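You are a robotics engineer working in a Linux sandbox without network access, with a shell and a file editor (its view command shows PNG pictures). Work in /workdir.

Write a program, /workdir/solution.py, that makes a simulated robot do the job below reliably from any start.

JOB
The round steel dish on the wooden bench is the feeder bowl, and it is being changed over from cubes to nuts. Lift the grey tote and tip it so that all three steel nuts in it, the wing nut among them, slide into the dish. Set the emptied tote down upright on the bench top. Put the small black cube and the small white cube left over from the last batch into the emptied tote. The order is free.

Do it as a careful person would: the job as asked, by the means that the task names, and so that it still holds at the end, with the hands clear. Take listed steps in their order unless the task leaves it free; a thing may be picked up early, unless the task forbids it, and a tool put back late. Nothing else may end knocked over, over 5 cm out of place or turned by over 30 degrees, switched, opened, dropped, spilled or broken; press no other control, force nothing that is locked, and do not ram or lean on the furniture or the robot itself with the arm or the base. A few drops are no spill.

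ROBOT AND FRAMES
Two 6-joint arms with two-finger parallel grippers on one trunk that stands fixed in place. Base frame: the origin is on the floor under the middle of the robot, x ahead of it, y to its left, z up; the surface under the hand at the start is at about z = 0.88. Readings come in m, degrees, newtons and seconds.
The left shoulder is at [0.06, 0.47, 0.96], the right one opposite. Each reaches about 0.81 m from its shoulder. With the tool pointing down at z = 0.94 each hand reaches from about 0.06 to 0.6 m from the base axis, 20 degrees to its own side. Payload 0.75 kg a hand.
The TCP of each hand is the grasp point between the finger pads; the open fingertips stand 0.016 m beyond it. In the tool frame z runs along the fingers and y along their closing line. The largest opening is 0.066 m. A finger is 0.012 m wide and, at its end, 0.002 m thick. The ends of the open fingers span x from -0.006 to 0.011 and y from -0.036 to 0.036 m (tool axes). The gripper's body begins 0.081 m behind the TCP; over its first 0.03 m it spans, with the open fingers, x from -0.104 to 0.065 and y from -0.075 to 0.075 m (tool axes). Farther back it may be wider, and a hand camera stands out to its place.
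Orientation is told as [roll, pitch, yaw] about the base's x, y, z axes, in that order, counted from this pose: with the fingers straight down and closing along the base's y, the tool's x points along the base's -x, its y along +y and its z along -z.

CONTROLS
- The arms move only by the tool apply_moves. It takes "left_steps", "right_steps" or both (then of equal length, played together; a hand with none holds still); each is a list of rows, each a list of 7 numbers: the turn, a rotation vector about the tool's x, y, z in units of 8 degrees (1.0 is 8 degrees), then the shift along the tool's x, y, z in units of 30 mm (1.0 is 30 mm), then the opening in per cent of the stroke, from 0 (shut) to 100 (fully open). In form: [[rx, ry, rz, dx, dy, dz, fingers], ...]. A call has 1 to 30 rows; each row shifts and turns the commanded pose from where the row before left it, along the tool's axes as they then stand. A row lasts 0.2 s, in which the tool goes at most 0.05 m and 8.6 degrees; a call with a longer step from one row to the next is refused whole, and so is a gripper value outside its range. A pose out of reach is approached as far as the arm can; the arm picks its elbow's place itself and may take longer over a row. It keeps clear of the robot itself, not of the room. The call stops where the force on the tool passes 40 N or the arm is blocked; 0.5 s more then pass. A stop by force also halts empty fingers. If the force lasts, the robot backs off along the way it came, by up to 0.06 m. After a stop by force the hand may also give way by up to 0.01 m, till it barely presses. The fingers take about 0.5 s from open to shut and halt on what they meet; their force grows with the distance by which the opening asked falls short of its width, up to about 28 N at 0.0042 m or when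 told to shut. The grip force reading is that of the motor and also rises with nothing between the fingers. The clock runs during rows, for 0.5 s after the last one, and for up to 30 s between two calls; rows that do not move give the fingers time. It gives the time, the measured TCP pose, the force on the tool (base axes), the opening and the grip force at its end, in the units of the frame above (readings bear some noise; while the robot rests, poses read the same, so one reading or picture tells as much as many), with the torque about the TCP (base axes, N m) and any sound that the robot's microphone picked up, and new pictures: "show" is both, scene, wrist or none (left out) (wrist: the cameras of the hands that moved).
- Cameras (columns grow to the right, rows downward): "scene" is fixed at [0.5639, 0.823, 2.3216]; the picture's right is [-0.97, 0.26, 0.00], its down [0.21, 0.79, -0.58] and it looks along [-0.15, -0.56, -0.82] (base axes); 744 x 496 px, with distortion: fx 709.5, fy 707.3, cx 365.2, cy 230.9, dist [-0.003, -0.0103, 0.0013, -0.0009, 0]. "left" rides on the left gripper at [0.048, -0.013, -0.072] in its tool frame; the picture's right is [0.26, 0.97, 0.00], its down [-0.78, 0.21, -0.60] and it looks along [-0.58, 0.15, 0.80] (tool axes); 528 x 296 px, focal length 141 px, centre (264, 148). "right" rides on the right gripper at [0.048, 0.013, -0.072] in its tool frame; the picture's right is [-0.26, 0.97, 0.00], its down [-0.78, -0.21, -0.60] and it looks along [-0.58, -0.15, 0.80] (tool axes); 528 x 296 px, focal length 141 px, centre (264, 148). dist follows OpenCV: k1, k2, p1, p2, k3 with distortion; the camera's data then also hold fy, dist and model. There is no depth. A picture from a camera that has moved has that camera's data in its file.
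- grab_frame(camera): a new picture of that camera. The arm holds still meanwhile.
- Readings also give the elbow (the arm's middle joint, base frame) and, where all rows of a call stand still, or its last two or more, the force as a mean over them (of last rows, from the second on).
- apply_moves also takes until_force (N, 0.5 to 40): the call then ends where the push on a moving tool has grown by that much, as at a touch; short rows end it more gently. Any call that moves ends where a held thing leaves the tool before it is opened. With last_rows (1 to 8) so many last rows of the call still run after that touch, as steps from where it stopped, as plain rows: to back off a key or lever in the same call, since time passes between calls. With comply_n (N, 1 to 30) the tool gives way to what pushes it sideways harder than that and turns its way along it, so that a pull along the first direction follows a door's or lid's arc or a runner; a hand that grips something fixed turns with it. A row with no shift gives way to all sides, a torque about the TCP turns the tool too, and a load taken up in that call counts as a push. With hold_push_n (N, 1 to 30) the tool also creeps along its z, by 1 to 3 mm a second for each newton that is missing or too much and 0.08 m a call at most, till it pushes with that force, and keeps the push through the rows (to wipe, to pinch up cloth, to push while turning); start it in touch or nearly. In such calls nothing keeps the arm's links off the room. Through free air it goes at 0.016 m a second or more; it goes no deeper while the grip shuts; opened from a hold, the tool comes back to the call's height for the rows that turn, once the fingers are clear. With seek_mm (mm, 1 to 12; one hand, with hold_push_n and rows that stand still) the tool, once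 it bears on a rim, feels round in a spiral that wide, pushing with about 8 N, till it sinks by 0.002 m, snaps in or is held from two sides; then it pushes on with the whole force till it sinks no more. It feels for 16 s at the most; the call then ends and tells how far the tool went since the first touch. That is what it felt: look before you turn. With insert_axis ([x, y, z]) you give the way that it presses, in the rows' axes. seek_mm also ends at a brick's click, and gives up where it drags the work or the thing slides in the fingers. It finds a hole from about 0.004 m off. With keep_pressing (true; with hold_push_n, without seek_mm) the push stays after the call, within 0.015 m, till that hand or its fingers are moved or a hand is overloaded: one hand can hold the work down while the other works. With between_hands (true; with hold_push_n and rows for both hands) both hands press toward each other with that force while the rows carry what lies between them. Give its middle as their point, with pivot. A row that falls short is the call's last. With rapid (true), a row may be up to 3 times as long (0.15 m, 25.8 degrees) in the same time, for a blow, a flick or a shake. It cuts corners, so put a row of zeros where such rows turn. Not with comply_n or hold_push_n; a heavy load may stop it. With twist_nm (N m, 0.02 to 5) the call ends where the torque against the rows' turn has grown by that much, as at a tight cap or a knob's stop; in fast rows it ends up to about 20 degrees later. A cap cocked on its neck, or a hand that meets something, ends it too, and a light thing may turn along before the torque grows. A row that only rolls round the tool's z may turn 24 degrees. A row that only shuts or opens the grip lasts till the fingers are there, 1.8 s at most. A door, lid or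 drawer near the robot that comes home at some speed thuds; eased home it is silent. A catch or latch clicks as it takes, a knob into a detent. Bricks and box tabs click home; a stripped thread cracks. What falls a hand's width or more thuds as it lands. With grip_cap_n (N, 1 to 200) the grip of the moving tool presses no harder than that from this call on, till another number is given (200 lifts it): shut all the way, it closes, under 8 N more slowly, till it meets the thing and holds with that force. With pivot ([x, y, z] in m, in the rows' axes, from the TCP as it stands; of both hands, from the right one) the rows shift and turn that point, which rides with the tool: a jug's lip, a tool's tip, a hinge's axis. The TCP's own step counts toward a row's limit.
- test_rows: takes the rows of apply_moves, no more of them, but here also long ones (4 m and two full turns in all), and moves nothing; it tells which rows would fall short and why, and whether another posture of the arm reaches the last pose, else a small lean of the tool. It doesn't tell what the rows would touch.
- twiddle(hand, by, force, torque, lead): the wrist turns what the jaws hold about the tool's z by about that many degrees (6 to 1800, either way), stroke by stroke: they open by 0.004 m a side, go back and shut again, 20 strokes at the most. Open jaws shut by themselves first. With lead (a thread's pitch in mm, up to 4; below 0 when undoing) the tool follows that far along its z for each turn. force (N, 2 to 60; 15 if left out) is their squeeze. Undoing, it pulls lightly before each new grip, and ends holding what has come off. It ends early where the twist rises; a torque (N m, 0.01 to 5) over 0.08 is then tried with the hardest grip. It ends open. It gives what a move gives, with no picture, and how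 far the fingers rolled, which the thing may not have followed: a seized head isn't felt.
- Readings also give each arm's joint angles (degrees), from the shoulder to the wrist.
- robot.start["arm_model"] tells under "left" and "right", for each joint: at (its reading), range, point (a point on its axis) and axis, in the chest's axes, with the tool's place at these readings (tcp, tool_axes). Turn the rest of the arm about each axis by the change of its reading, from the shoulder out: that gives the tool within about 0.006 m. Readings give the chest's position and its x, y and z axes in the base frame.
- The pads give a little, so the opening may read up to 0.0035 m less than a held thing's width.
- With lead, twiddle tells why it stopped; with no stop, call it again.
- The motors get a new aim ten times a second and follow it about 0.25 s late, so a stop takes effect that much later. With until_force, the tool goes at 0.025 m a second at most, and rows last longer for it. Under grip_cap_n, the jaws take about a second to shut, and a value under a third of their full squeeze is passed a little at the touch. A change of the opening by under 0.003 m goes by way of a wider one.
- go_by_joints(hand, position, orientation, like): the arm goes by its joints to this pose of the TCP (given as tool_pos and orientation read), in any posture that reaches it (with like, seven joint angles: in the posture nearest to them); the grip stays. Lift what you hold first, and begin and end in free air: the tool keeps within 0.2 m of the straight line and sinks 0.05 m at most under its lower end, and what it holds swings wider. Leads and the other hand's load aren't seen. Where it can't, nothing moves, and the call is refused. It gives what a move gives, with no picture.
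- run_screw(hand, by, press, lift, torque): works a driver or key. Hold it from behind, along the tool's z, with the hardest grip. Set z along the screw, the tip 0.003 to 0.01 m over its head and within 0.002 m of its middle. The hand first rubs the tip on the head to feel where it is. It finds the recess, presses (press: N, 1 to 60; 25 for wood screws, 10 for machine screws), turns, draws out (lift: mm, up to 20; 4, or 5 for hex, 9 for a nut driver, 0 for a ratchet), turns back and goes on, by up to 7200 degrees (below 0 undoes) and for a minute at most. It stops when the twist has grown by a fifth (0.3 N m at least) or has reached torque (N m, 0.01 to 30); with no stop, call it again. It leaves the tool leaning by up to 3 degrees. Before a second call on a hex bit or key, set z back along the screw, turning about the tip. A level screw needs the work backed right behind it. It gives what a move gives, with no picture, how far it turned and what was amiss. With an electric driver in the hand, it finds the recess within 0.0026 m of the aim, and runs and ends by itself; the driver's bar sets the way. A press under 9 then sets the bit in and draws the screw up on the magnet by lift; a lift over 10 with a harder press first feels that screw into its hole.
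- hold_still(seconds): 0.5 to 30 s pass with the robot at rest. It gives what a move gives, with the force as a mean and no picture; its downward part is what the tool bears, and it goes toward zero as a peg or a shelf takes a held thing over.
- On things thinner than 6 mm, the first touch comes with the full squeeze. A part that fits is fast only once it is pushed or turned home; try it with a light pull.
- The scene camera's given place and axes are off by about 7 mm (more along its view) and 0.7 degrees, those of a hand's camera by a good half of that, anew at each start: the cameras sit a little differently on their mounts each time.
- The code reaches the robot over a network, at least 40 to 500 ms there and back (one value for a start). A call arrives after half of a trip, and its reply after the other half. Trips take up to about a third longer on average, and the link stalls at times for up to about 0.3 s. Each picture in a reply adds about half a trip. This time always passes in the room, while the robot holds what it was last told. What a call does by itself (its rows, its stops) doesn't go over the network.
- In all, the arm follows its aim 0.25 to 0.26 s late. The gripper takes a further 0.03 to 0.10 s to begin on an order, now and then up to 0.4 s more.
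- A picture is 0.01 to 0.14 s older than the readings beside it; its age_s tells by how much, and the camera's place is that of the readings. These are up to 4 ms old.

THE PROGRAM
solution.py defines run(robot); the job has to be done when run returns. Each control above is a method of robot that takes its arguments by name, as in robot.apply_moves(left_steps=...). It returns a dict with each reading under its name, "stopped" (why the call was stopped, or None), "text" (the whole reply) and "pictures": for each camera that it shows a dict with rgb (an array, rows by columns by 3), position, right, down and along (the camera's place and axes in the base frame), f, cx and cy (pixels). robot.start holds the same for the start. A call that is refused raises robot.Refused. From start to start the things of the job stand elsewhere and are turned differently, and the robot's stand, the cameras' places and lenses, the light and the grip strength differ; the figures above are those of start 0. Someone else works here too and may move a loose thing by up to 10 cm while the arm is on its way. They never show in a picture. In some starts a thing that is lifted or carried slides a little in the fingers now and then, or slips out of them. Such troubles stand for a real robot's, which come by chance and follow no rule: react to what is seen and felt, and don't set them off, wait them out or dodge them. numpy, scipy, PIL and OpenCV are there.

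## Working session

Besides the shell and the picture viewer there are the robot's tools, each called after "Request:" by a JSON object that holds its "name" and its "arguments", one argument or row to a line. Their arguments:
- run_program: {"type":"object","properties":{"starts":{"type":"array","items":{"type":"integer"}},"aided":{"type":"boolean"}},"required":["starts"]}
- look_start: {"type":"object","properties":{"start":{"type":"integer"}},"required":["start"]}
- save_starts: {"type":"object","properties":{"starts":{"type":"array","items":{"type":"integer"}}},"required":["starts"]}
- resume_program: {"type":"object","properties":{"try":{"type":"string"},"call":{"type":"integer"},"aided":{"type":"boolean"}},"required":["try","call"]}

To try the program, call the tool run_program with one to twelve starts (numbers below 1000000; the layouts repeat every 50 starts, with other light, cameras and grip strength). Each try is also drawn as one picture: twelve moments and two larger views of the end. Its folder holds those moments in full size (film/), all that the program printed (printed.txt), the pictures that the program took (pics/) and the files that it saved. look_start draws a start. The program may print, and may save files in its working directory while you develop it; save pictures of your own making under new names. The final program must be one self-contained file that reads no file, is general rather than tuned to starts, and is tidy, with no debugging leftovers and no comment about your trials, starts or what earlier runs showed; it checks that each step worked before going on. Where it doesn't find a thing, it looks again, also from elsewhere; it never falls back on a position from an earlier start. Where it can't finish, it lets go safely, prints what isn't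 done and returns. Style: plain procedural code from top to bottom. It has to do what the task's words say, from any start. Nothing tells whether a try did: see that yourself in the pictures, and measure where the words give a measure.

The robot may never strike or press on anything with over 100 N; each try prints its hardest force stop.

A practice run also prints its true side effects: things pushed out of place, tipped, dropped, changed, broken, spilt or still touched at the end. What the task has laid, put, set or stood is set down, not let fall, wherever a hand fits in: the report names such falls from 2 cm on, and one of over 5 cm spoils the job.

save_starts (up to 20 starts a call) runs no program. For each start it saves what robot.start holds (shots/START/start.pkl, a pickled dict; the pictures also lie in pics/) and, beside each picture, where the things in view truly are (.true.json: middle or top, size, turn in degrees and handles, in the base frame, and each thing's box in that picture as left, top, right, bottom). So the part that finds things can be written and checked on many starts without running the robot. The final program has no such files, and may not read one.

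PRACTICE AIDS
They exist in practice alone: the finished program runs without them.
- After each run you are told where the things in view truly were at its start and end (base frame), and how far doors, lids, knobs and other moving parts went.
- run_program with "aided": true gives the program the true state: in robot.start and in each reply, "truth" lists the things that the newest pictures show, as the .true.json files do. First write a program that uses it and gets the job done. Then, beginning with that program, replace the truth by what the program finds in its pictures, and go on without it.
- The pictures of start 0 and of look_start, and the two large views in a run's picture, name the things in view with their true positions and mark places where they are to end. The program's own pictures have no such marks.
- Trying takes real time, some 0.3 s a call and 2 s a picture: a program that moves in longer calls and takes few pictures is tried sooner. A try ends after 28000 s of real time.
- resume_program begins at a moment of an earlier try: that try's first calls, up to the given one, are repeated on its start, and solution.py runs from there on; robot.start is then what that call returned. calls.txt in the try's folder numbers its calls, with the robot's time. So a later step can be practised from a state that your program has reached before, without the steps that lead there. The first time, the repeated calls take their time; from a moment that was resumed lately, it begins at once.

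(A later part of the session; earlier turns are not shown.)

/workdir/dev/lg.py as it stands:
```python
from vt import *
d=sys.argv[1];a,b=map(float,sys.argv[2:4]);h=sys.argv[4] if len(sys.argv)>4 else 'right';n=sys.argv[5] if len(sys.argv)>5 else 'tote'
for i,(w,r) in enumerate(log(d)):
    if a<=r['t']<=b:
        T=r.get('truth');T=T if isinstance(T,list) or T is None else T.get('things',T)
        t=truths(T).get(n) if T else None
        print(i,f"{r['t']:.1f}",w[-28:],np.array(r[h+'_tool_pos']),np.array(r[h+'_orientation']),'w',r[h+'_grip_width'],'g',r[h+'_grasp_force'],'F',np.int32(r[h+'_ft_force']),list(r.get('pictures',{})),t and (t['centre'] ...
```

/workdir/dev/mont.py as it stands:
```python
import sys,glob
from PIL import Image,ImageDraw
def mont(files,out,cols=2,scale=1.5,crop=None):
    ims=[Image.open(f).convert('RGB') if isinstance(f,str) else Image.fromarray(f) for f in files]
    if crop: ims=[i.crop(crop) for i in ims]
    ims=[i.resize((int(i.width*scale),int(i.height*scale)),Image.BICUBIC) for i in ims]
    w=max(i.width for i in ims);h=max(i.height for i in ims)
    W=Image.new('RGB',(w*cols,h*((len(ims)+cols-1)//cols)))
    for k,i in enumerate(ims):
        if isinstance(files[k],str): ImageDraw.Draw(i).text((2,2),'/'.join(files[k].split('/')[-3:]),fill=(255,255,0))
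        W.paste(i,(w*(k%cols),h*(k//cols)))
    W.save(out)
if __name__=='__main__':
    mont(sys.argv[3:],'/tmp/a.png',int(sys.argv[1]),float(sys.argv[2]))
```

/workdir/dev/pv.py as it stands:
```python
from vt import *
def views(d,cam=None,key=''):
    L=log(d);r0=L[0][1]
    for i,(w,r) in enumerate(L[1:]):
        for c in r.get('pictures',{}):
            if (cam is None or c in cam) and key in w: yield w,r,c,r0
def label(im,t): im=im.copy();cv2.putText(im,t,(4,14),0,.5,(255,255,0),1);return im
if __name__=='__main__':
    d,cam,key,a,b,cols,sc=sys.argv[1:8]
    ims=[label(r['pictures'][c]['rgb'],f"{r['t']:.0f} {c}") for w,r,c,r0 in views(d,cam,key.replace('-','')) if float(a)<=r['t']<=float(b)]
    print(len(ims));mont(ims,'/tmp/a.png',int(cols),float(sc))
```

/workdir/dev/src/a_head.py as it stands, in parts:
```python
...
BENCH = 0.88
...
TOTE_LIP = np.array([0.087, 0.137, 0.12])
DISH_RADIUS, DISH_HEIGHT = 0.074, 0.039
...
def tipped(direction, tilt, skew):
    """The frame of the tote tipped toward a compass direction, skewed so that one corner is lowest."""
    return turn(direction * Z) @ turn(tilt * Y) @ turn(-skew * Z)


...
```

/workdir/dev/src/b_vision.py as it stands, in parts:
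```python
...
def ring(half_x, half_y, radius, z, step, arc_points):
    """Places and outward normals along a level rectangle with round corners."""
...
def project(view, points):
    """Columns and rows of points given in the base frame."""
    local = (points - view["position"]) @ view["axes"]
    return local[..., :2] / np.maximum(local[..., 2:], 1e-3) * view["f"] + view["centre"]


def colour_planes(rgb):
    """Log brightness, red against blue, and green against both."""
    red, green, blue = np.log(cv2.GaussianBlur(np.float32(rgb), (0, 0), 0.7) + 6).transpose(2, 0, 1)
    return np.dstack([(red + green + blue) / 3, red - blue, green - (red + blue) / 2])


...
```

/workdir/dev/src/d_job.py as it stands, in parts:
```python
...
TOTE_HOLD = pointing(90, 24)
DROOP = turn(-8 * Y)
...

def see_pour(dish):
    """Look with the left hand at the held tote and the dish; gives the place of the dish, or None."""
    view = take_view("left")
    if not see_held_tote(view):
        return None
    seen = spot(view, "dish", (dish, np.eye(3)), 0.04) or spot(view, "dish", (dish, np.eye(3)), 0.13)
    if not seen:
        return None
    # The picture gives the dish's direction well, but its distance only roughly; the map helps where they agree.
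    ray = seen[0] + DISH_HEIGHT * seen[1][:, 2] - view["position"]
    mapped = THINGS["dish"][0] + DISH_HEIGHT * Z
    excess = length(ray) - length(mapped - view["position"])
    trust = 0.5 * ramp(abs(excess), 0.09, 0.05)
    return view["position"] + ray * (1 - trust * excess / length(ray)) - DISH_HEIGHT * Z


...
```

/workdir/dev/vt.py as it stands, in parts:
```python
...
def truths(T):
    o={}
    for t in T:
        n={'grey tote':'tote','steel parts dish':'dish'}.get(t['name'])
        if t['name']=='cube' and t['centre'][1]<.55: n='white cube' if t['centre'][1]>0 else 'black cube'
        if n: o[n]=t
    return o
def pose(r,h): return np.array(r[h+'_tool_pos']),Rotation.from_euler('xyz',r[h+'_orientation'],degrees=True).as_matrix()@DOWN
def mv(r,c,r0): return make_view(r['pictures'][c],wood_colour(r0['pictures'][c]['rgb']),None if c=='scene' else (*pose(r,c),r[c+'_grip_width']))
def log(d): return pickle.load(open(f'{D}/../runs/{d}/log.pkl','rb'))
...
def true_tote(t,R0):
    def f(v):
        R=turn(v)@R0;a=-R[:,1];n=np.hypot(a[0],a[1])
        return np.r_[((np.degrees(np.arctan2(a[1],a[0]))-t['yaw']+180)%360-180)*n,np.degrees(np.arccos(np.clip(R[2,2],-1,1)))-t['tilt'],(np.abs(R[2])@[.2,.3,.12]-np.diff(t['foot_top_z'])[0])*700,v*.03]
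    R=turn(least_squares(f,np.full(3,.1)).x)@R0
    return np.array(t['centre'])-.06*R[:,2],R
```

View /tmp/a.png

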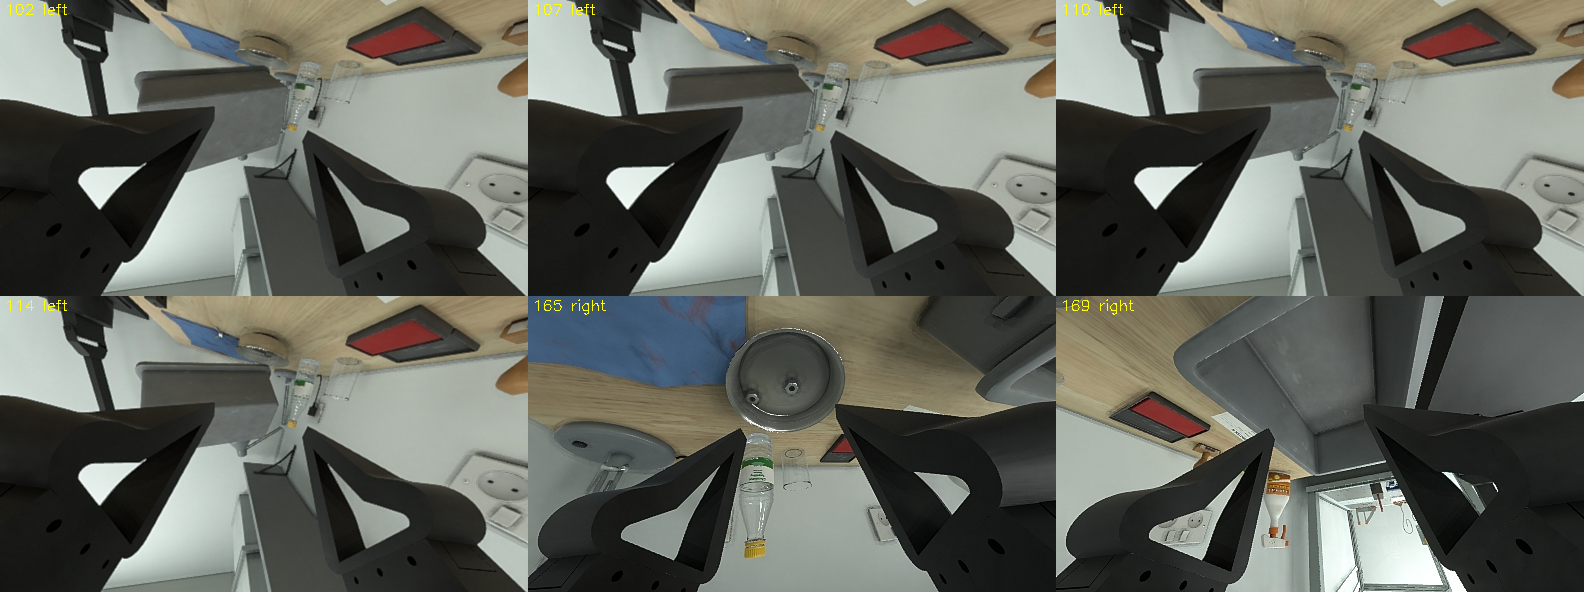

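```bash
cd /workdir/dev && cat > t24.py <<'E'
from vt import *
for d in sys.argv[1:]:
  L=log(d);dish=None
  for i,(w,r) in enumerate(L):
    if 'truth' not in r or not r.get('pictures'): continue
    T=truths(r['truth']);dish=T.get('dish',dish)
    nuts=[t for t in r['truth'] if 'nut' in t['name']]
    if 'tote' in T and (nuts or 'see_pour' in w) and 'stow' not in w:
        pl,R=true_tote(T['tote'],pose(r,'right')[1]@(DROOP@TOTE_HOLD).T if T['tote'].get('tilt',0)>3 else np.eye(3)) if 'tilt' in T['tote'] else (np.array(T['tote']['centre'])-.06*Z,np.eye(3))
        print(i,round(r['t'],1),w[-20:],list(r['pictures']),'tilt',T['tote'].get('tilt'),'up',R[2],'lip',np.int32(1000*(pl+R@TOTE_LIP-[*dish['centre'][:2],BENCH+DISH_HEIGHT])),[(t['name'][:8],np.int32(1000*(t['centre']-pl)@R).tolist(),np.int32(1000*np.subtract(t['centre'],dish['centre'])).tolist()) for t in nuts])
E
python3 t24.py 015_start144; ls ../runs/015_start144 ../runs/015_start144/film; grep -n "" ../runs/015_start144/calls.txt | sed -n 55,90p | cut -c1-200
```

```text
0 0.0 start ['scene', 'right', 'left'] tilt 0 up [-0.  0.  1.] lip [-33 423  81] [('nut', [0, 0, 8], [-120, 286, -13]), ('wing nut', [30, -25, 14], [-89, 261, -7]), ('nut', [0, -50, 8], [-120, 236, -13])]
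3 5.5 locate ['scene'] tilt 0 up [-0.  0.  1.] lip [-33 423  81] [('nut', [0, 0, 8], [-120, 286, -13]), ('wing nut', [30, -25, 14], [-89, 261, -7]), ('nut', [0, -50, 8], [-120, 236, -13])]
5 10.6 take_tote/close_in ['right'] tilt 0 up [-0.  0.  1.] lip [-33 423  81] [('nut', [0, 0, 8], [-120, 286, -13]), ('wing nut', [30, -25, 14], [-89, 261, -7]), ('nut', [0, -50, 8], [-120, 236, -13])]
8 13.4 take_tote/close_in ['right'] tilt 0 up [-0.  0.  1.] lip [-33 423  81] [('nut', [0, 0, 8], [-120, 286, -13]), ('wing nut', [30, -25, 14], [-89, 261, -7]), ('nut', [0, -50, 8], [-120, 236, -13])]
12 18.0 take_tote ['scene'] tilt 0 up [-0.  0.  1.] lip [-32 422  81] [('nut', [0, 0, 8], [-119, 285, -13]), ('wing nut', [29, -25, 14], [-89, 260, -7]), ('nut', [0, -49, 8], [-119, 236, -13])]
24 37.0 locate ['scene'] tilt 0 up [0. 0. 1.] lip [-98 414  81] [('nut', [0, 0, 8], [-178, 272, -13]), ('wing nut', [29, -24, 13], [-146, 250, -7]), ('nut', [0, -50, 8], [-175, 222, -13])]
26 41.5 take_tote/close_in ['right'] tilt 0 up [0. 0. 1.] lip [-98 414  81] [('nut', [0, 0, 8], [-178, 272, -13]), ('wing nut', [29, -24, 13], [-146, 250, -7]), ('nut', [0, -50, 8], [-175, 222, -13])]
29 44.3 take_tote/close_in ['right'] tilt 0 up [0. 0. 1.] lip [-98 414  81] [('nut', [0, 0, 8], [-178, 272, -13]), ('wing nut', [29, -24, 13], [-146, 250, -7]), ('nut', [0, -50, 8], [-175, 222, -13])]
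33 48.9 take_tote ['scene'] tilt 0 up [-0.001  0.002  1.   ] lip [-96 414  81] [('nut', [0, 0, 7], [-177, 272, -13]), ('wing nut', [28, -24, 14], [-145, 250, -7]), ('nut', [0, -50, 8], [-174, 222, -13])]
51 80.1 tip_tote/see_pour ['left'] tilt 76 up [-0.932 -0.268  0.242] lip [-18   2 130] [('nut', [73, 126, 6], [22, 108, 137]), ('wing nut', [78, 111, 18], [3, 104, 139]), ('nut', [76, 94, 7], [-6, 121, 143])]
54 84.0 tip_tote/see_pour ['left'] tilt 83 up [-0.931 -0.344  0.122] lip [11 14 79] [('nut', [73, 125, 7], [44, 122, 99]), ('wing nut', [79, 111, 18], [26, 118, 100]), ('nut', [76, 96, 7], [17, 134, 106])]
59 90.9 tip_tote/see_pour ['left'] tilt 94 up [-0.936 -0.345 -0.07 ] lip [ 9 10 45] [('nut', [73, 126, 8], [44, 114, 86]), ('wing nut', [79, 112, 19], [26, 109, 85]), ('nut', [77, 96, 8], [17, 124, 93])]
63 96.4 tip_tote/see_pour ['left'] tilt 100 up [-0.925 -0.337 -0.174] lip [ 7 13 33] [('nut', [73, 126, 10], [38, 113, 86]), ('wing nut', [78, 111, 21], [20, 108, 84]), ('nut', [76, 97, 9], [11, 122, 93])]
67 101.6 tip_tote/see_pour ['left'] tilt 107 up [-0.899 -0.327 -0.292] lip [ 7 11 24] [('nut', [73, 125, 9], [36, 107, 89]), ('wing nut', [78, 111, 22], [18, 101, 86]), ('nut', [77, 96, 9], [8, 115, 96])]
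72 107.4 tip_tote/see_pour ['left'] tilt 114 up [-0.857 -0.316 -0.407] lip [ 7 15 20] [('nut', [121, 143, 145], [-1, 7, -3]), ('wing nut', [129, 42, 227], [-121, -42, -12]), ('nut', [90, 176, 185], [25, -45, -3])]
74 110.0 tip_tote/see_pour ['left'] tilt 120 up [-0.812 -0.302 -0.5  ] lip [ 9 12 21] [('nut', [121, 141, 148], [-1, 7, -3]), ('wing nut', [119, 39, 229], [-121, -42, -12]), ('nut', [86, 174, 184], [25, -45, -3])]
77 114.4 tip_tote/see_pour ['left'] tilt 131 up [-0.709 -0.258 -0.656] lip [11 24 27] [('nut', [111, 139, 167], [-1, 7, -3]), ('wing nut', [96, 31, 238], [-121, -42, -12]), ('nut', [70, 169, 198], [25, -45, -3])]
90 135.4 set_tote_down ['scene'] tilt 52 up [-0.748 -0.249  0.616] lip [ -79 -100  136] [('nut', [116, 209, -71], [-1, 7, -3]), ('wing nut', [197, 120, -23], [-121, -42, -12]), ('nut', [133, 251, -33], [25, -45, -3])]
98 148.0 set_tote_down ['scene'] tilt 4 up [0.058 0.039 0.998] lip [-105  409  192] [('nut', [165, -275, -82], [-1, 7, -3]), ('wing nut', [43, -321, -82], [-121, -42, -12]), ('nut', [189, -330, -81], [25, -45, -3])]
113 165.4 nuts_in_dish ['right'] tilt 0 up [-0.  0.  1.] lip [-91 413  81] [('nut', [176, -268, 18], [-1, 7, -3]), ('wing nut', [56, -318, 9], [-121, -42, -12]), ('nut', [202, -322, 18], [25, -45, -3])]
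116 169.0 look_into_tote ['right'] tilt 0 up [-0.  0.  1.] lip [-91 413  81] [('wing nut', [56, -318, 9], [-121, -42, -12]), ('nut', [202, -322, 18], [25, -45, -3])]
../runs/015_start144:
calls.txt
film
film.png
log.pkl
out.txt
pics
printed.txt
solution.py

../runs/015_start144/film:
00_0s.png
01_16s.png
02_35s.png
03_49s.png
04_73s.png
05_99s.png
06_128s.png
07_148s.png
08_182s.png
09_221s.png
10_258s.png
11_299s.png
55:55 86.6 s apply_moves
56:56 88.4 s apply_moves
57:57 89.6 s apply_moves
58:58 90.9 s apply_moves
59:59 91.0 s grab_frame
60:60 93.4 s apply_moves
61:61 95.2 s apply_moves
62:62 96.4 s apply_moves
63:63 96.5 s grab_frame
64:64 98.9 s apply_moves
65:65 100.7 s apply_moves
66:66 101.6 s apply_moves
67:67 101.7 s grab_frame
68:68 104.1 s apply_moves
69:69 105.3 s apply_moves
70:70 106.3 s apply_moves
71:71 107.4 s apply_moves
72:72 107.5 s grab_frame
73:73 110.0 s apply_moves
74:74 110.1 s grab_frame
75:75 112.6 s apply_moves
76:76 114.4 s apply_moves
77:77 114.5 s grab_frame
78:78 116.7 s apply_moves
79:79 118.3 s hold_still
80:80 120.1 s apply_moves
81:81 121.0 s apply_moves
82:82 122.0 s apply_moves
83:83 126.0 s apply_moves
84:84 127.8 s apply_moves
85:85 129.6 s apply_moves
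86:86 131.4 s apply_moves
87:87 132.6 s apply_moves
88:88 134.6 s apply_moves
89:89 135.4 s apply_moves
90:90 135.5 s grab_frame
```

```bash
cd /workdir/dev && cat > t25.py <<'E'
from vt import *
from pv import views,label
ims=[label(r['pictures'][c]['rgb'],f"{r['t']:.0f} {c}") for w,r,c,r0 in views('015_start144','right','locate') if r['t']<183 or r['t']>220]
mont(ims,'/tmp/a.png',2,1.5)
E
python3 t25.py
```

```text
(no output)
```

View /tmp/a.png

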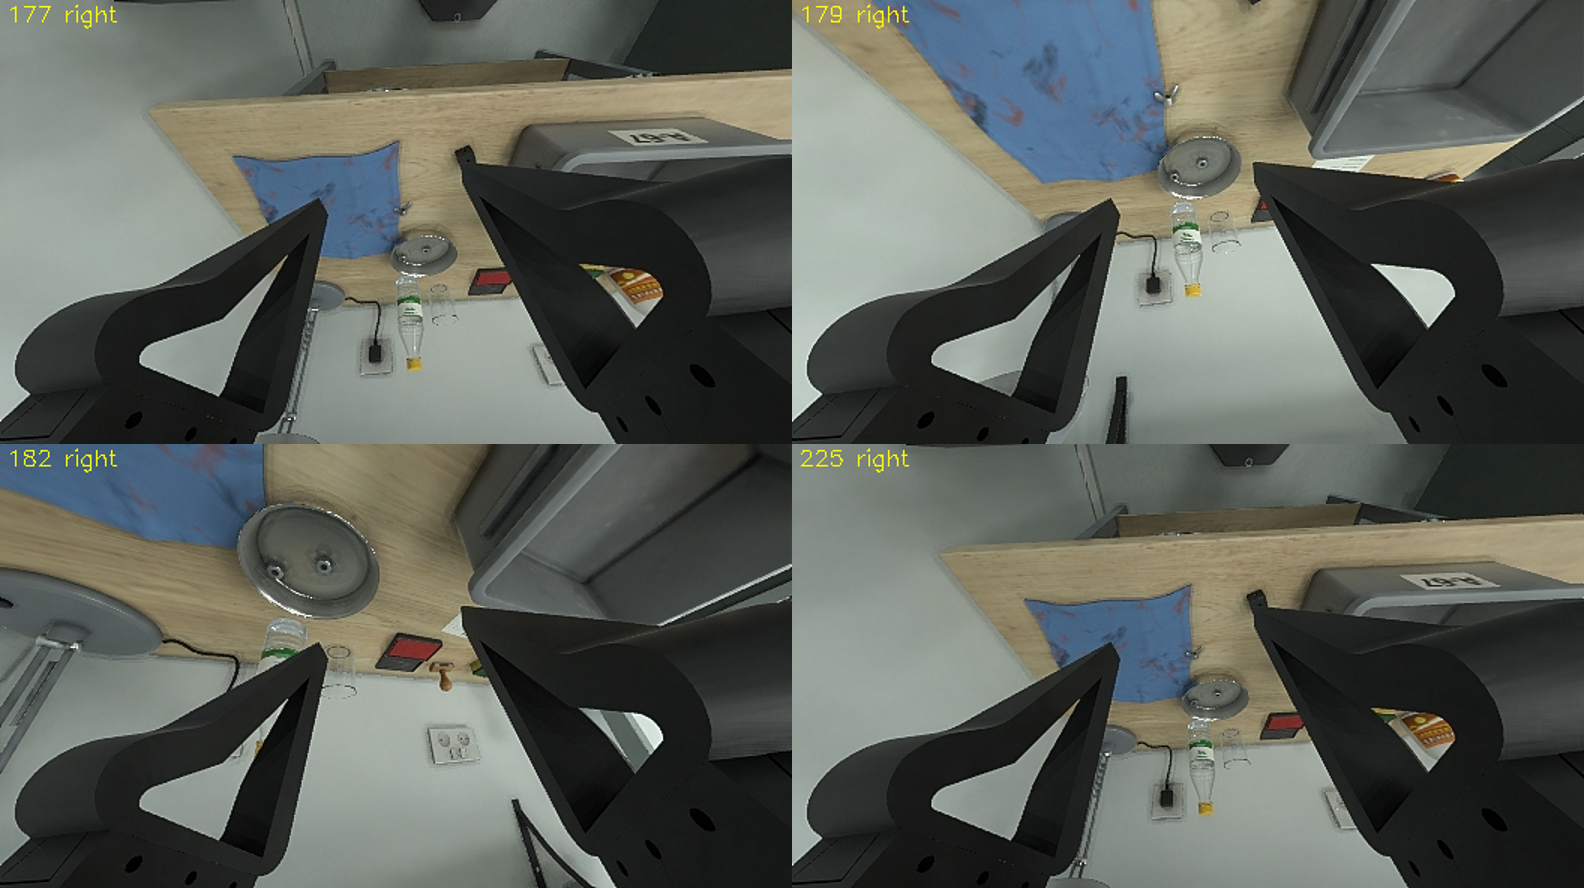

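```bash
cd /workdir/dev && grep -l "slipped" ../runs/*/out.txt; python3 lg.py 015_start4 56 90 | cut -c1-200; cat ../runs/015_start4/printed.txt; grep -n "!!" ../runs/015_start7/out.txt | cut -c1-160
```

```text
../runs/008_start1/out.txt
../runs/009_start7/out.txt
../runs/010_start7/out.txt
../runs/012_start47/out.txt
../runs/015_start4/out.txt
32 58.6 take_tote [0.322 0.028 0.964] [ -4.5 -20.4  95.8] w 0.0049 g 32.9 F [ 9 14 -6] [] ([0.409, 0.037, 0.942], -86.0, 1, [0.88, 1.004])
33 60.1 take_tote [0.317 0.032 0.992] [ -7.1 -22.8  97.2] w 0.0049 g 33.0 F [  2   1 -14] [] ([0.404, 0.042, 0.974], -85.0, 3, [0.905, 1.042])
34 61.9 take_tote [0.309 0.015 1.054] [ -5.7 -21.4  96.8] w 0.0049 g 33.4 F [  0   2 -16] [] ([0.395, 0.025, 1.033], -85.0, 1, [0.969, 1.097])
35 63.9 tip_tote [ 0.337 -0.052  1.107] [ -6.9 -21.1  74.7] w 0.0244 g 0.1 F [14 20  7] [] ([0.399, -0.06, 1.028], -104.0, 25, [0.922, 1.135])
Setback: the right arm is blocked.
Setback: the tote slipped.
Setback: the right hand can't reach [0.36 0.04 1.09].
Setback: the right hand can't reach [0.36 0.04 1.09].
Setback: the right hand can't reach [0.36 0.04 1.09].
Setback: the right hand can't reach [0.36 0.04 1.09].
Setback: the right hand can't reach [0.36 0.04 1.09].
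Setback: the right hand can't reach [0.36 0.04 1.09].
Setback: the right hand can't reach [0.36 0.04 1.09].
Setback: the right hand can't reach [0.36 0.04 1.09].
Setback: the right hand can't reach [0.36 0.04 1.09].
Setback: the right hand can't reach [0.36 0.04 1.09].
Setback: the right hand can't reach [0.36 0.04 1.09].
Setback: the right hand can't reach [0.36 0.04 1.09].
NOT DONE: tote emptied and set down
NOT DONE: nuts seen in the dish
NOT DONE: black cube put into the tote
NOT DONE: white cube put into the tote
NOT DONE: hands clear
```

```bash
cd /workdir/dev && for r in 008_start1 009_start7 010_start7 012_start47; do echo == $r; grep -n "!!" ../runs/$r/out.txt | cut -c1-160 | head -8; done; python3 - <<'E'
from vt import *
L=log('015_start4')
print(len(L));print(L[-1][1].keys())
E
tail -3 ../runs/015_start4/calls.txt
```

```text
== 008_start1
13:!!SETBACK in move the tote slipped
15:!! 27.0 let_go/set_tote_down stopped in row 2 (right hand): the force on the tool passed its limit at 40 N (the readings are from after the stop); the comman
16:!! 29.0 let_go/set_tote_down stopped in row 4 (right hand): the force on the tool passed its limit at 40 N (the readings are from after the stop); the comman
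17:!!SETBACK in move the right arm is blocked
19:!! 32.9 let_go/set_tote_down stopped in row 1 (right hand): the force on the tool passed its limit at 40 N (the readings are from after the stop); the comman
20:!! 35.2 let_go/set_tote_down stopped in row 4 (right hand): the force on the tool passed its limit at 40 N (the readings are from after the stop); the comman
21:!!SETBACK in move the right arm is blocked
23:!!SETBACK in move the right arm is blocked
== 009_start7
71:!!SETBACK in move the right hand can't reach [ 0.54 -0.27  1.07]
138:!!SETBACK in move the right hand can't reach [ 0.53 -0.27  1.07]
153:!!SETBACK in move the tote slipped
155:!! 289.9 let_go/set_tote_down stopped in row 19 (right hand): the force on the tool passed its limit at 40 N (the readings are from after the stop); the com
237:!!SETBACK in move the right hand can't reach [ 0.54 -0.27  1.07]
331:!!SETBACK in move the right hand can't reach [ 0.54 -0.27  1.07]
== 010_start7
57:!!SETBACK in move the tote slipped
== 012_start47
16:!!SETBACK in move the tote slipped
143:!! 257.5 stow_cube/lower stopped in row 1 (left hand): the force on the tool passed its limit at 40 N (the readings are from after the stop); the commanded 
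36
dict_keys(['stopped', 't', 'left_tool_pos', 'left_orientation', 'left_ft_force', 'left_moment', 'left_grip_width', 'left_grasp_force', 'left_joint angles', 'left_elbow', 'right_tool_pos', 'right_orientation', 'right_ft_force', 'right_moment', 'right_grip_width', 'right_grasp_force', 'right_joint angles', 'right_elbow', "right joints allow a turn about the tool's z of", 'chest position', 'chest axes', 'stops so far', 'truth', 'pictures'])
33 60.1 s apply_moves
34 61.9 s apply_moves
35 63.9 s apply_moves
```

```bash
cd /workdir/dev && python3 lg.py 008_start1 20 30 | cut -c1-200; echo; python3 lg.py 009_start7 278 295 | cut -c1-200; echo; sed -n 52,70p ../runs/010_start7/out.txt | cut -c1-160; echo; python3 lg.py 012_start47 19 48 | cut -c1-200
```

```text
13 20.9 take_tote [0.326 0.009 0.982] [ -9.7 -23.6  90.8] w 0.0071 g 7.2 F [ 5 11 -8] [] ([0.417, -0.001, 0.959], -90.0, 1, [0.896, 1.023])
14 22.9 take_tote [ 0.319 -0.008  1.057] [ -8.8 -22.   90.7] w 0.0163 g 0.3 F [  1   2 -10] [] ([0.391, -0.014, 0.968], -86.0, 21, [0.876, 1.059])
15 25.5 let_go/set_tote_down [ 0.303 -0.008  0.996] [ -3.9 -27.4  89.2] w 0.012 g 33.5 F [ 9 14 20] [] ([0.399, -0.017, 0.94], -89.0, 0, [0.88, 1.0])
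16 27.0 let_go/set_tote_down [ 0.303 -0.008  0.995] [ -3.  -28.   88.3] w 0.012 g 32.7 F [3 4 3] [] ([0.399, -0.017, 0.94], -89.0, 0, [0.88, 1.0])
17 29.0 let_go/set_tote_down [ 0.303 -0.008  0.995] [ -2.9 -28.3  88.2] w 0.0121 g 32.6 F [2 2 0] [] ([0.399, -0.017, 0.94], -89.0, 0, [0.88, 1.0])

211 278.9 take_tote [0.282 0.012 0.966] [ -4.4 -22.   88.1] w 0.0049 g 32.8 F [ 6  9 -7] [] ([0.369, 0.014, 0.941], -90.0, 1, [0.88, 1.003])
212 280.1 take_tote [0.281 0.013 0.983] [ -5.8 -23.5  89.7] w 0.0049 g 32.9 F [  1   3 -14] [] ([0.368, 0.017, 0.961], -89.0, 2, [0.896, 1.026])
213 282.0 take_tote [ 0.274 -0.003  1.055] [ -4.5 -21.5  88.7] w 0.0049 g 33.2 F [  1   1 -16] [] ([0.361, -0.001, 1.031], -90.0, 1, [0.968, 1.093])
214 283.8 tip_tote [ 0.323 -0.062  1.099] [ -5.3 -20.5  66. ] w 0.0049 g 32.9 F [  2   5 -11] [] ([0.403, -0.095, 1.078], -113.0, 1, [1.016, 1.141])
215 285.2 tip_tote [ 0.352 -0.112  1.129] [ -6.2 -21.6  49.8] w 0.0131 g 33.1 F [  2   1 -15] [] ([0.409, -0.157, 1.055], -130.0, 15, [0.967, 1.142])
216 289.9 let_go/set_tote_down [ 0.325 -0.002  1.13 ] [  3.  -23.1  85.1] w 0.0136 g 32.8 F [4 7 4] [] ([0.38, 0.0, 1.036], -93.0, 29, [0.933, 1.139])
217 290.7 let_go/set_tote_down [ 0.325 -0.001  1.129] [  2.9 -23.4  85.6] w 0.0136 g 33.0 F [11 15  8] [] ([0.38, 0.002, 1.036], -92.0, 28, [0.932, 1.14])
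218 292.6 let_go/set_tote_down [0.325 0.011 1.073] [  3.  -23.   86.5] w 0.0136 g 33.3 F [21 29  7] [] ([0.379, 0.014, 0.979], -91.0, 29, [0.876, 1.082])
219 294.6 let_go/set_tote_down [0.281 0.009 1.06 ] [  1.4 -25.2  87.7] w 0.0135 g 32.9 F [15 24  4] [] ([0.342, 0.012, 0.971], -90.0, 24, [0.875, 1.067])

    search black cube scene 0.38 [ 0.199 -0.379  0.882] [0 0 0]
    search white cube scene 0.60 [0.538 0.185 0.88 ] [ 0  0 66]
105.5 set_tote_down r [ 0.408 -0.148  1.182] err [0 0 2] lead [1 1 3] F 34 w 0.0037 q [46 13 51 -9 92 61]
110.3 set_tote_down r [ 0.355 -0.104  1.128] err [ 3  5 -5] lead [-3 -5 19] F 28 w 0.0037 q [54 10 65 -7 85  6]
    free [-0.049  0.01   0.   ]
!!SETBACK in move the tote slipped
117.1 let_go/park r [ 0.112 -0.204  1.102] err [1 6 1] lead [-1 -5  2] F 15 w 0.0662 q [ 79 -16  99   0  97   0]
    search tote scene 0.79 [0.428 0.049 0.882] [0 0 5]
    search dish scene 0.82 [ 0.523 -0.271  0.89 ] [0 0 3]
120.3 take_tote/close_in r [ 0.345 -0.063  1.095] err [-2 -2  5] lead [ 2  2 -1] F 23 w 0.0662 q [ 48  17  63  17  83 -46]
    search tote wrist 0.75 [0.416 0.04  0.886] [1 2 2]
122.8 take_tote/close_in r [ 0.333 -0.01   1.058] err [0 1 1] lead [ 0  1 -7] F 8 w 0.0662 q [ 52  22  63  18  75 -40]
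    search tote wrist 0.77 [0.414 0.047 0.883] [0 2 2]
125.7 take_tote/close_in r [0.33  0.042 0.966] err [1 0 0] lead [ 0  3 -1] F 16 w 0.0662 q [ 57  33  62  16  66 -38]
    search tote scene 0.62 [0.429 0.049 0.881] [0 0 5]
    search dish scene 0.81 [ 0.523 -0.272  0.889] [0 0 4]
    search black cube scene 0.48 [0.329 0.1   0.879] [0 1 5]
    search white cube scene 0.53 [0.539 0.186 0.88 ] [ 0  0 68]
131.7 take_tote r [0.311 0.042 0.989] err [-1  0 -6] lead [ 0  1 36] F 15 w 0.0049 q [ 61  27  67   8  61 -35]

12 20.2 take_tote [0.307 0.036 0.971] [ -5.5 -24.1  91.7] w 0.0059 g 22.1 F [14 22  0] [] ([0.398, 0.049, 0.942], -91.0, 1, [0.88, 1.004])
13 21.2 take_tote [0.303 0.036 0.989] [ -6.8 -25.5  92.9] w 0.0097 g 22.3 F [ 8 16 -6] [] ([0.396, 0.049, 0.941], -91.0, 1, [0.88, 1.003])
14 23.1 take_tote [0.296 0.018 1.057] [ -4.9 -22.7  91.5] w 0.011 g 21.2 F [  0   1 -16] [] ([0.376, 0.031, 0.992], -90.0, 13, [0.908, 1.075])
15 25.0 let_go/set_tote_down [0.297 0.045 1.03 ] [  1.5 -25.7  88.8] w 0.0106 g 22.1 F [-13 -20 -10] [] ([0.375, 0.058, 0.962], -91.0, 16, [0.877, 1.046])
16 25.9 let_go/set_tote_down/lower [0.3   0.049 1.025] [  1.5 -26.3  88.8] w 0.0104 g 21.9 F [-1 -1  0] [] ([0.38, 0.062, 0.959], -91.0, 14, [0.877, 1.042])
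17 26.8 let_go/set_tote_down/lower [0.301 0.05  1.019] [  1.6 -26.7  89. ] w 0.0096 g 21.8 F [2 6 6] [] ([0.384, 0.063, 0.956], -91.0, 12, [0.878, 1.035])
18 27.7 let_go/set_tote_down/lower [0.301 0.05  1.011] [  1.6 -26.6  89. ] w 0.0092 g 22.4 F [2 7 5] [] ([0.387, 0.063, 0.953], -90.0, 9, [0.878, 1.027])
19 28.6 let_go/set_tote_down/lower [0.302 0.051 1.006] [  1.1 -26.9  89.5] w 0.0092 g 22.4 F [3 9 8] [] ([0.389, 0.065, 0.95], -90.0, 7, [0.879, 1.022])
20 29.4 let_go/set_tote_down/lower [0.302 0.051 0.999] [  1.  -27.   89.7] w 0.0098 g 22.0 F [3 9 6] [] ([0.391, 0.065, 0.947], -90.0, 5, [0.879, 1.016])
21 30.3 let_go/set_tote_down/lower [0.302 0.051 0.993] [  0.9 -27.   89.8] w 0.0102 g 22.3 F [3 8 6] [] ([0.393, 0.065, 0.944], -89.0, 3, [0.879, 1.009])
22 31.2 let_go/set_tote_down/lower [0.302 0.05  0.987] [  0.8 -27.1  89.9] w 0.0108 g 22.4 F [3 8 7] [] ([0.394, 0.065, 0.942], -89.0, 1, [0.88, 1.003])
23 32.1 let_go/set_tote_down/lower [0.302 0.051 0.983] [  0.6 -27.5  89.9] w 0.0108 g 21.9 F [ 7 13 13] [] ([0.395, 0.066, 0.94], -89.0, 0, [0.88, 1.0])
24 32.9 let_go/set_tote_down/lower [0.302 0.051 0.983] [  0.5 -28.2  89.7] w 0.0108 g 22.1 F [ 6 12 18] [] ([0.395, 0.066, 0.94], -89.0, 0, [0.88, 1.0])
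25 33.8 let_go/set_tote_down/lower [0.303 0.053 0.983] [  0.2 -28.9  89.7] w 0.0107 g 22.1 F [ 6  9 20] [] ([0.396, 0.067, 0.94], -89.0, 0, [0.88, 1.0])
26 34.9 let_go/set_tote_down/lower [0.302 0.05  0.983] [  0.4 -28.   90.1] w 0.0107 g 21.9 F [ -9 -13  -2] [] ([0.395, 0.066, 0.94], -89.0, 0, [0.88, 1.0])
27 36.6 let_go/set_tote_down [0.302 0.049 0.98 ] [  1.3 -27.4  88.8] w 0.0657 g 0.0 F [-2 -6  1] [] ([0.395, 0.066, 0.94], -89.0, 0, [0.88, 1.0])
28 37.9 let_go/set_tote_down [ 0.301 -0.011  1.064] [  2.5 -24.8  88.5] w 0.0657 g 0.0 F [-1 -1 -8] [] ([0.395, 0.066, 0.94], -89.0, 0, [0.88, 1.0])
29 40.0 let_go/park [ 0.112 -0.206  1.103] [-0.2 -0.2 77.9] w 0.0657 g 0.1 F [ 3 11  7] [] ([0.395, 0.066, 0.94], -89.0, 0, [0.88, 1.0])
30 40.0 locate [ 0.112 -0.206  1.103] [-0.2 -0.2 77.9] w 0.0657 g 0.1 F [ 3 11  7] ['scene'] ([0.395, 0.066, 0.94], -89.0, 0, [0.88, 1.0])
31 43.4 take_tote/close_in [ 0.302 -0.055  1.096] [  0.1 -23.6  90.8] w 0.0657 g 0.2 F [-10 -14  -8] [] ([0.395, 0.066, 0.94], -89.0, 0, [0.88, 1.0])
32 43.4 take_tote/close_in [ 0.302 -0.055  1.096] [  0.1 -23.6  90.8] w 0.0657 g 0.2 F [-10 -14  -8] ['right'] ([0.395, 0.066, 0.94], -89.0, 0, [0.88, 1.0])
33 45.7 take_tote/close_in [0.302 0.017 1.06 ] [  0.4 -25.2  90.1] w 0.0657 g 0.1 F [-10 -18  -8] [] ([0.395, 0.066, 0.94], -89.0, 0, [0.88, 1.0])
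34 45.7 take_tote/close_in [0.302 0.017 1.06 ] [  0.4 -25.2  90.1] w 0.0657 g 0.1 F [-10 -18  -8] ['right'] ([0.395, 0.066, 0.94], -89.0, 0, [0.88, 1.0])
35 47.9 take_tote/close_in [0.306 0.047 0.983] [  1.3 -26.6  89.4] w 0.0657 g 0.0 F [2 4 6] [] ([0.395, 0.066, 0.94], -89.0, 0, [0.88, 1.0])
```

```bash
cd /workdir/dev && cat > t26.py <<'E'
from vt import *
# outer surface of the tote
P=[p for z in (0.109,0.113,0.1175) for p,n in ring(0.0995,0.1495,0.022,z,0.003,8)]+[p for h in(0,.004,.008) for p,n in ring(0.089+h,0.139+h,0.012+h,0.12,0.003,8)]+[p for z in np.arange(0,.11,.004) for p,n in ring(0.0895,0.14,0.0145,z,0.004,6)]
P=np.array(P);P=P[(P[:,0]>-.02)&(P[:,1]>0)]
def gap(pl,R,d):
    Q=pl+P@R.T-d;r=np.hypot(Q[:,0],Q[:,1])
    return np.hypot(np.maximum(abs(r-.072)-.002,0),Q[:,2]).min()
if __name__=='__main__':
  rows=[]
  for p in sorted(glob.glob('../runs/01[2-9]*')+glob.glob('../runs/0[2-9]*')):
    L=log(p.split('/')[-1]);dish=None;out=None
    if 'truth' not in L[0][1]: continue
    for w,r in L:
        if not r.get('pictures'): continue
        T=truths(r['truth']);dish=T.get('dish',dish)
        if 'see_pour' in w and 'tote' in T and T['tote']['tilt']>97:
            pl,R=true_tote(T['tote'],pose(r,'right')[1]@(DROOP@TOTE_HOLD).T);d=np.array([*dish['centre'][:2],BENCH+DISH_HEIGHT])
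            n=sum(t['centre'][2]<.915 for t in r['truth'] if 'nut' in t['name'])
            rows.append([T['tote']['tilt'],*(1000*(pl+R@TOTE_LIP-d)),1000*gap(pl,R,d),n,np.degrees(np.arctan2(-R[2,1],-R[2,0]))])
  A=np.array(rows)
  for a,b in((97,100),(100,103),(103,106),(106,109),(109,112),(112,115),(115,118),(118,124),(124,140)):
    B=A[(A[:,0]>a)&(A[:,0]<=b)]
    if len(B): print(a,b,len(B),'lip',B[:,1:4].mean(0).round(),'sd',B[:,1:4].std(0).round(1),'zmin',B[:,3].min().round(),'gap',np.percentile(B[:,4],[0,10,50]).round(),'out',B[:,5].mean().round(2),'skew',B[:,6].mean().round(),B[:,6].std().round(1))
  for sk in (21,28,35):
   for back in(.022,.012):
    print(sk,back,[[round(1000*gap(h*Z-back*X-tipped(0,t,sk)@TOTE_LIP,tipped(0,t,sk),np.zeros(3))) for t in(101,108,115,133)] for h in(.02,.012,.005)])
E
python3 t26.py
```

```text
97 100 13 lip [ 9. 18. 35.] sd [ 4.5 13.4  8.2] zmin 25.0 gap [30. 35. 40.] out 0.0 skew 20.0 1.6
100 103 23 lip [ 8. 19. 30.] sd [ 3.8 12.   7.4] zmin 15.0 gap [24. 30. 41.] out 0.0 skew 22.0 1.6
103 106 13 lip [ 7. 17. 22.] sd [4.5 8.3 6.5] zmin 12.0 gap [24. 27. 32.] out 0.08 skew 21.0 1.8
106 109 17 lip [ 7. 20. 24.] sd [ 2.8 12.   4.4] zmin 14.0 gap [24. 26. 33.] out 0.06 skew 21.0 2.0
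109 112 12 lip [ 7. 20. 23.] sd [3.7 9.4 4.1] zmin 16.0 gap [24. 29. 33.] out 0.83 skew 22.0 2.2
112 115 18 lip [ 8. 21. 25.] sd [ 3.1 11.8  4.5] zmin 17.0 gap [27. 29. 34.] out 1.78 skew 21.0 1.7
115 118 18 lip [ 9. 20. 24.] sd [3.5 9.8 3.9] zmin 13.0 gap [27. 28. 34.] out 2.72 skew 22.0 2.1
118 124 37 lip [ 8. 19. 23.] sd [ 3.3 10.1  3.8] zmin 14.0 gap [25. 27. 32.] out 3.0 skew 21.0 2.0
124 140 18 lip [ 9. 18. 24.] sd [ 3.3 12.3  4.3] zmin 18.0 gap [25. 28. 34.] out 3.0 skew 21.0 2.0
21 0.022 [[30, 30, 30, 30], [22, 23, 23, 22], [15, 16, 16, 15]]
21 0.012 [[31, 31, 31, 30], [24, 24, 24, 23], [17, 17, 17, 16]]
28 0.022 [[30, 35, 36, 35], [22, 28, 29, 28], [16, 21, 23, 22]]
28 0.012 [[32, 38, 38, 36], [24, 31, 30, 29], [17, 24, 24, 22]]
35 0.022 [[31, 36, 38, 40], [23, 28, 33, 34], [16, 22, 27, 28]]
35 0.012 [[33, 39, 43, 41], [25, 31, 37, 34], [18, 25, 31, 28]]
```

```bash
cd /workdir/dev && cat > t27.py <<'E'
from t26 import *
for p in sorted(sum((glob.glob(f'../runs/{a}*') for a in sys.argv[1:]),[])):
    L=log(p.split('/')[-1]);dish=None;out=[];left=None
    if 'truth' not in L[0][1]: continue
    for w,r in L:
        T=truths(r['truth']);dish=T.get('dish',dish)
        if 'tip_tote' in w and 'tote' in T and T['tote']['tilt']>97:
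            pl,R=true_tote(T['tote'],pose(r,'right')[1]@(DROOP@TOTE_HOLD).T);d=np.array([*dish['centre'][:2],BENCH+DISH_HEIGHT])
            out.append([T['tote']['tilt'],*(1000*(pl+R@TOTE_LIP-d)),1000*gap(pl,R,d)])
    A=np.array(out)
    if len(A):
        B=A[(A[:,0]>107)&(A[:,0]<120)][:-2]
        print(p[8:],'mingap',A[:,4].min().round(),'at',A[A[:,4].argmin(),0],'x',B[:,1].min().round(),B[:,1].max().round(),'y',B[:,2].min().round(),B[:,2].max().round(),'z',B[:,3].min().round(),B[:,3].max().round())
E
python3 t27.py 012 013 014 015
```

```text
012_start0 mingap 37.0 at 135.0 x 9.0 11.0 y 6.0 13.0 z 24.0 32.0
012_start11 mingap 29.0 at 120.0 x 2.0 5.0 y 32.0 38.0 z 28.0 45.0
012_start17 mingap 24.0 at 124.0 x 2.0 4.0 y 55.0 58.0 z 32.0 40.0
012_start18 mingap 34.0 at 118.0 x 9.0 13.0 y 27.0 28.0 z 25.0 32.0
012_start19 mingap 25.0 at 126.0 x 5.0 7.0 y 10.0 12.0 z 19.0 33.0
012_start23 mingap 26.0 at 123.0 x 4.0 9.0 y 6.0 10.0 z 16.0 31.0
012_start4 mingap 31.0 at 99.0 x 5.0 12.0 y 4.0 12.0 z 15.0 32.0
012_start47 mingap 32.0 at 119.0 x 4.0 7.0 y 7.0 12.0 z 21.0 33.0
013_start24 mingap 27.0 at 118.0 x 3.0 5.0 y 18.0 22.0 z 20.0 32.0
013_start25 mingap 28.0 at 119.0 x 2.0 5.0 y 16.0 24.0 z 20.0 33.0
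013_start26 mingap 29.0 at 126.0 x 7.0 9.0 y 17.0 20.0 z 27.0 34.0
013_start27 mingap 30.0 at 123.0 x 4.0 6.0 y 27.0 31.0 z 23.0 35.0
013_start28 mingap 25.0 at 122.0 x 3.0 7.0 y 31.0 36.0 z 22.0 39.0
013_start29 mingap 28.0 at 118.0 x 5.0 11.0 y 2.0 15.0 z 13.0 32.0
013_start30 mingap 33.0 at 130.0 x 9.0 11.0 y 15.0 22.0 z 28.0 30.0
013_start31 mingap 32.0 at 117.0 x 9.0 13.0 y 22.0 28.0 z 22.0 34.0
013_start32 mingap 32.0 at 128.0 x 11.0 16.0 y 16.0 19.0 z 28.0 42.0
013_start33 mingap 29.0 at 117.0 x 5.0 8.0 y 31.0 33.0 z 23.0 34.0
014_start134 mingap 33.0 at 104.0 x 13.0 14.0 y 17.0 18.0 z 17.0 24.0
014_start135 mingap 30.0 at 129.0 x 8.0 10.0 y 22.0 25.0 z 24.0 28.0
014_start136 mingap 24.0 at 105.0 x 5.0 7.0 y 14.0 18.0 z 16.0 27.0
014_start137 mingap 32.0 at 120.0 x 9.0 15.0 y 14.0 27.0 z 25.0 36.0
014_start139 mingap 35.0 at 136.0 x 7.0 11.0 y 7.0 13.0 z 25.0 34.0
014_start140 mingap 24.0 at 110.0 x -2.0 2.0 y 38.0 42.0 z 24.0 32.0
014_start141 mingap 28.0 at 111.0 x 5.0 6.0 y 20.0 27.0 z 23.0 23.0
014_start142 mingap 34.0 at 125.0 x 5.0 7.0 y 9.0 13.0 z 19.0 28.0
014_start143 mingap 27.0 at 123.0 x 2.0 5.0 y 14.0 16.0 z 19.0 22.0
014_start144 mingap 32.0 at 126.0 x 7.0 10.0 y 16.0 18.0 z 21.0 28.0
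015_start144 mingap 31.0 at 114.0 x 6.0 10.0 y 15.0 18.0 z 21.0 33.0
015_start145 mingap 31.0 at 109.0 x 11.0 13.0 y 10.0 18.0 z 15.0 25.0
015_start146 mingap 32.0 at 128.0 x 8.0 9.0 y 6.0 8.0 z 21.0 27.0
015_start148 mingap 26.0 at 104.0 x 4.0 6.0 y 16.0 18.0 z 15.0 20.0
015_start149 mingap 24.0 at 108.0 x 4.0 9.0 y 26.0 32.0 z 14.0 35.0
015_start185 mingap 31.0 at 129.0 x 8.0 9.0 y 24.0 27.0 z 24.0 31.0
015_start7 mingap 28.0 at 101.0 x 6.0 7.0 y 27.0 29.0 z 23.0 24.0
```

```bash
cd /workdir/dev && cat > t28.py <<'E'
from vt import *
from pv import label
ims=[]
for p in sorted(glob.glob('../runs/015*')+glob.glob('../runs/014*')):
    d=p.split('/')[-1];L=log(d);r0=L[0][1]
    S=[(w,r) for w,r in L if 'scene' in r.get('pictures',{}) and 'locate' in w]
    a=[r for w,r in S if 'stow' not in w];b=[r for w,r in S if 'stow' in w]
    if not b: continue
    a,b=a[-1],b[0]
    A,B=(colour_planes(r['pictures']['scene']['rgb']) for r in(a,b))
    df=cv2.GaussianBlur(B-A,(0,0),1.2);df-=cv2.GaussianBlur(df,(0,0),8)
    df=np.linalg.norm(df,axis=2)
    v=mv(b,'scene',r0);c=np.int32(project(v,np.array(truths(b['truth'])['dish']['centre'])))
    x0=min(max(c[0]-110,0),744-220);y0=min(max(c[1]-100,0),496-200)
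    im=np.hstack([b['pictures']['scene']['rgb'][y0:y0+200,x0:x0+220],np.uint8(np.clip(df[y0:y0+200,x0:x0+220,None]*1200,0,255)).repeat(3,2)])
    ims.append(label(im,d))
mont(ims[-12:],'/tmp/a.png',3,1.2)
E
python3 t28.py
```

```text
(no output)
```

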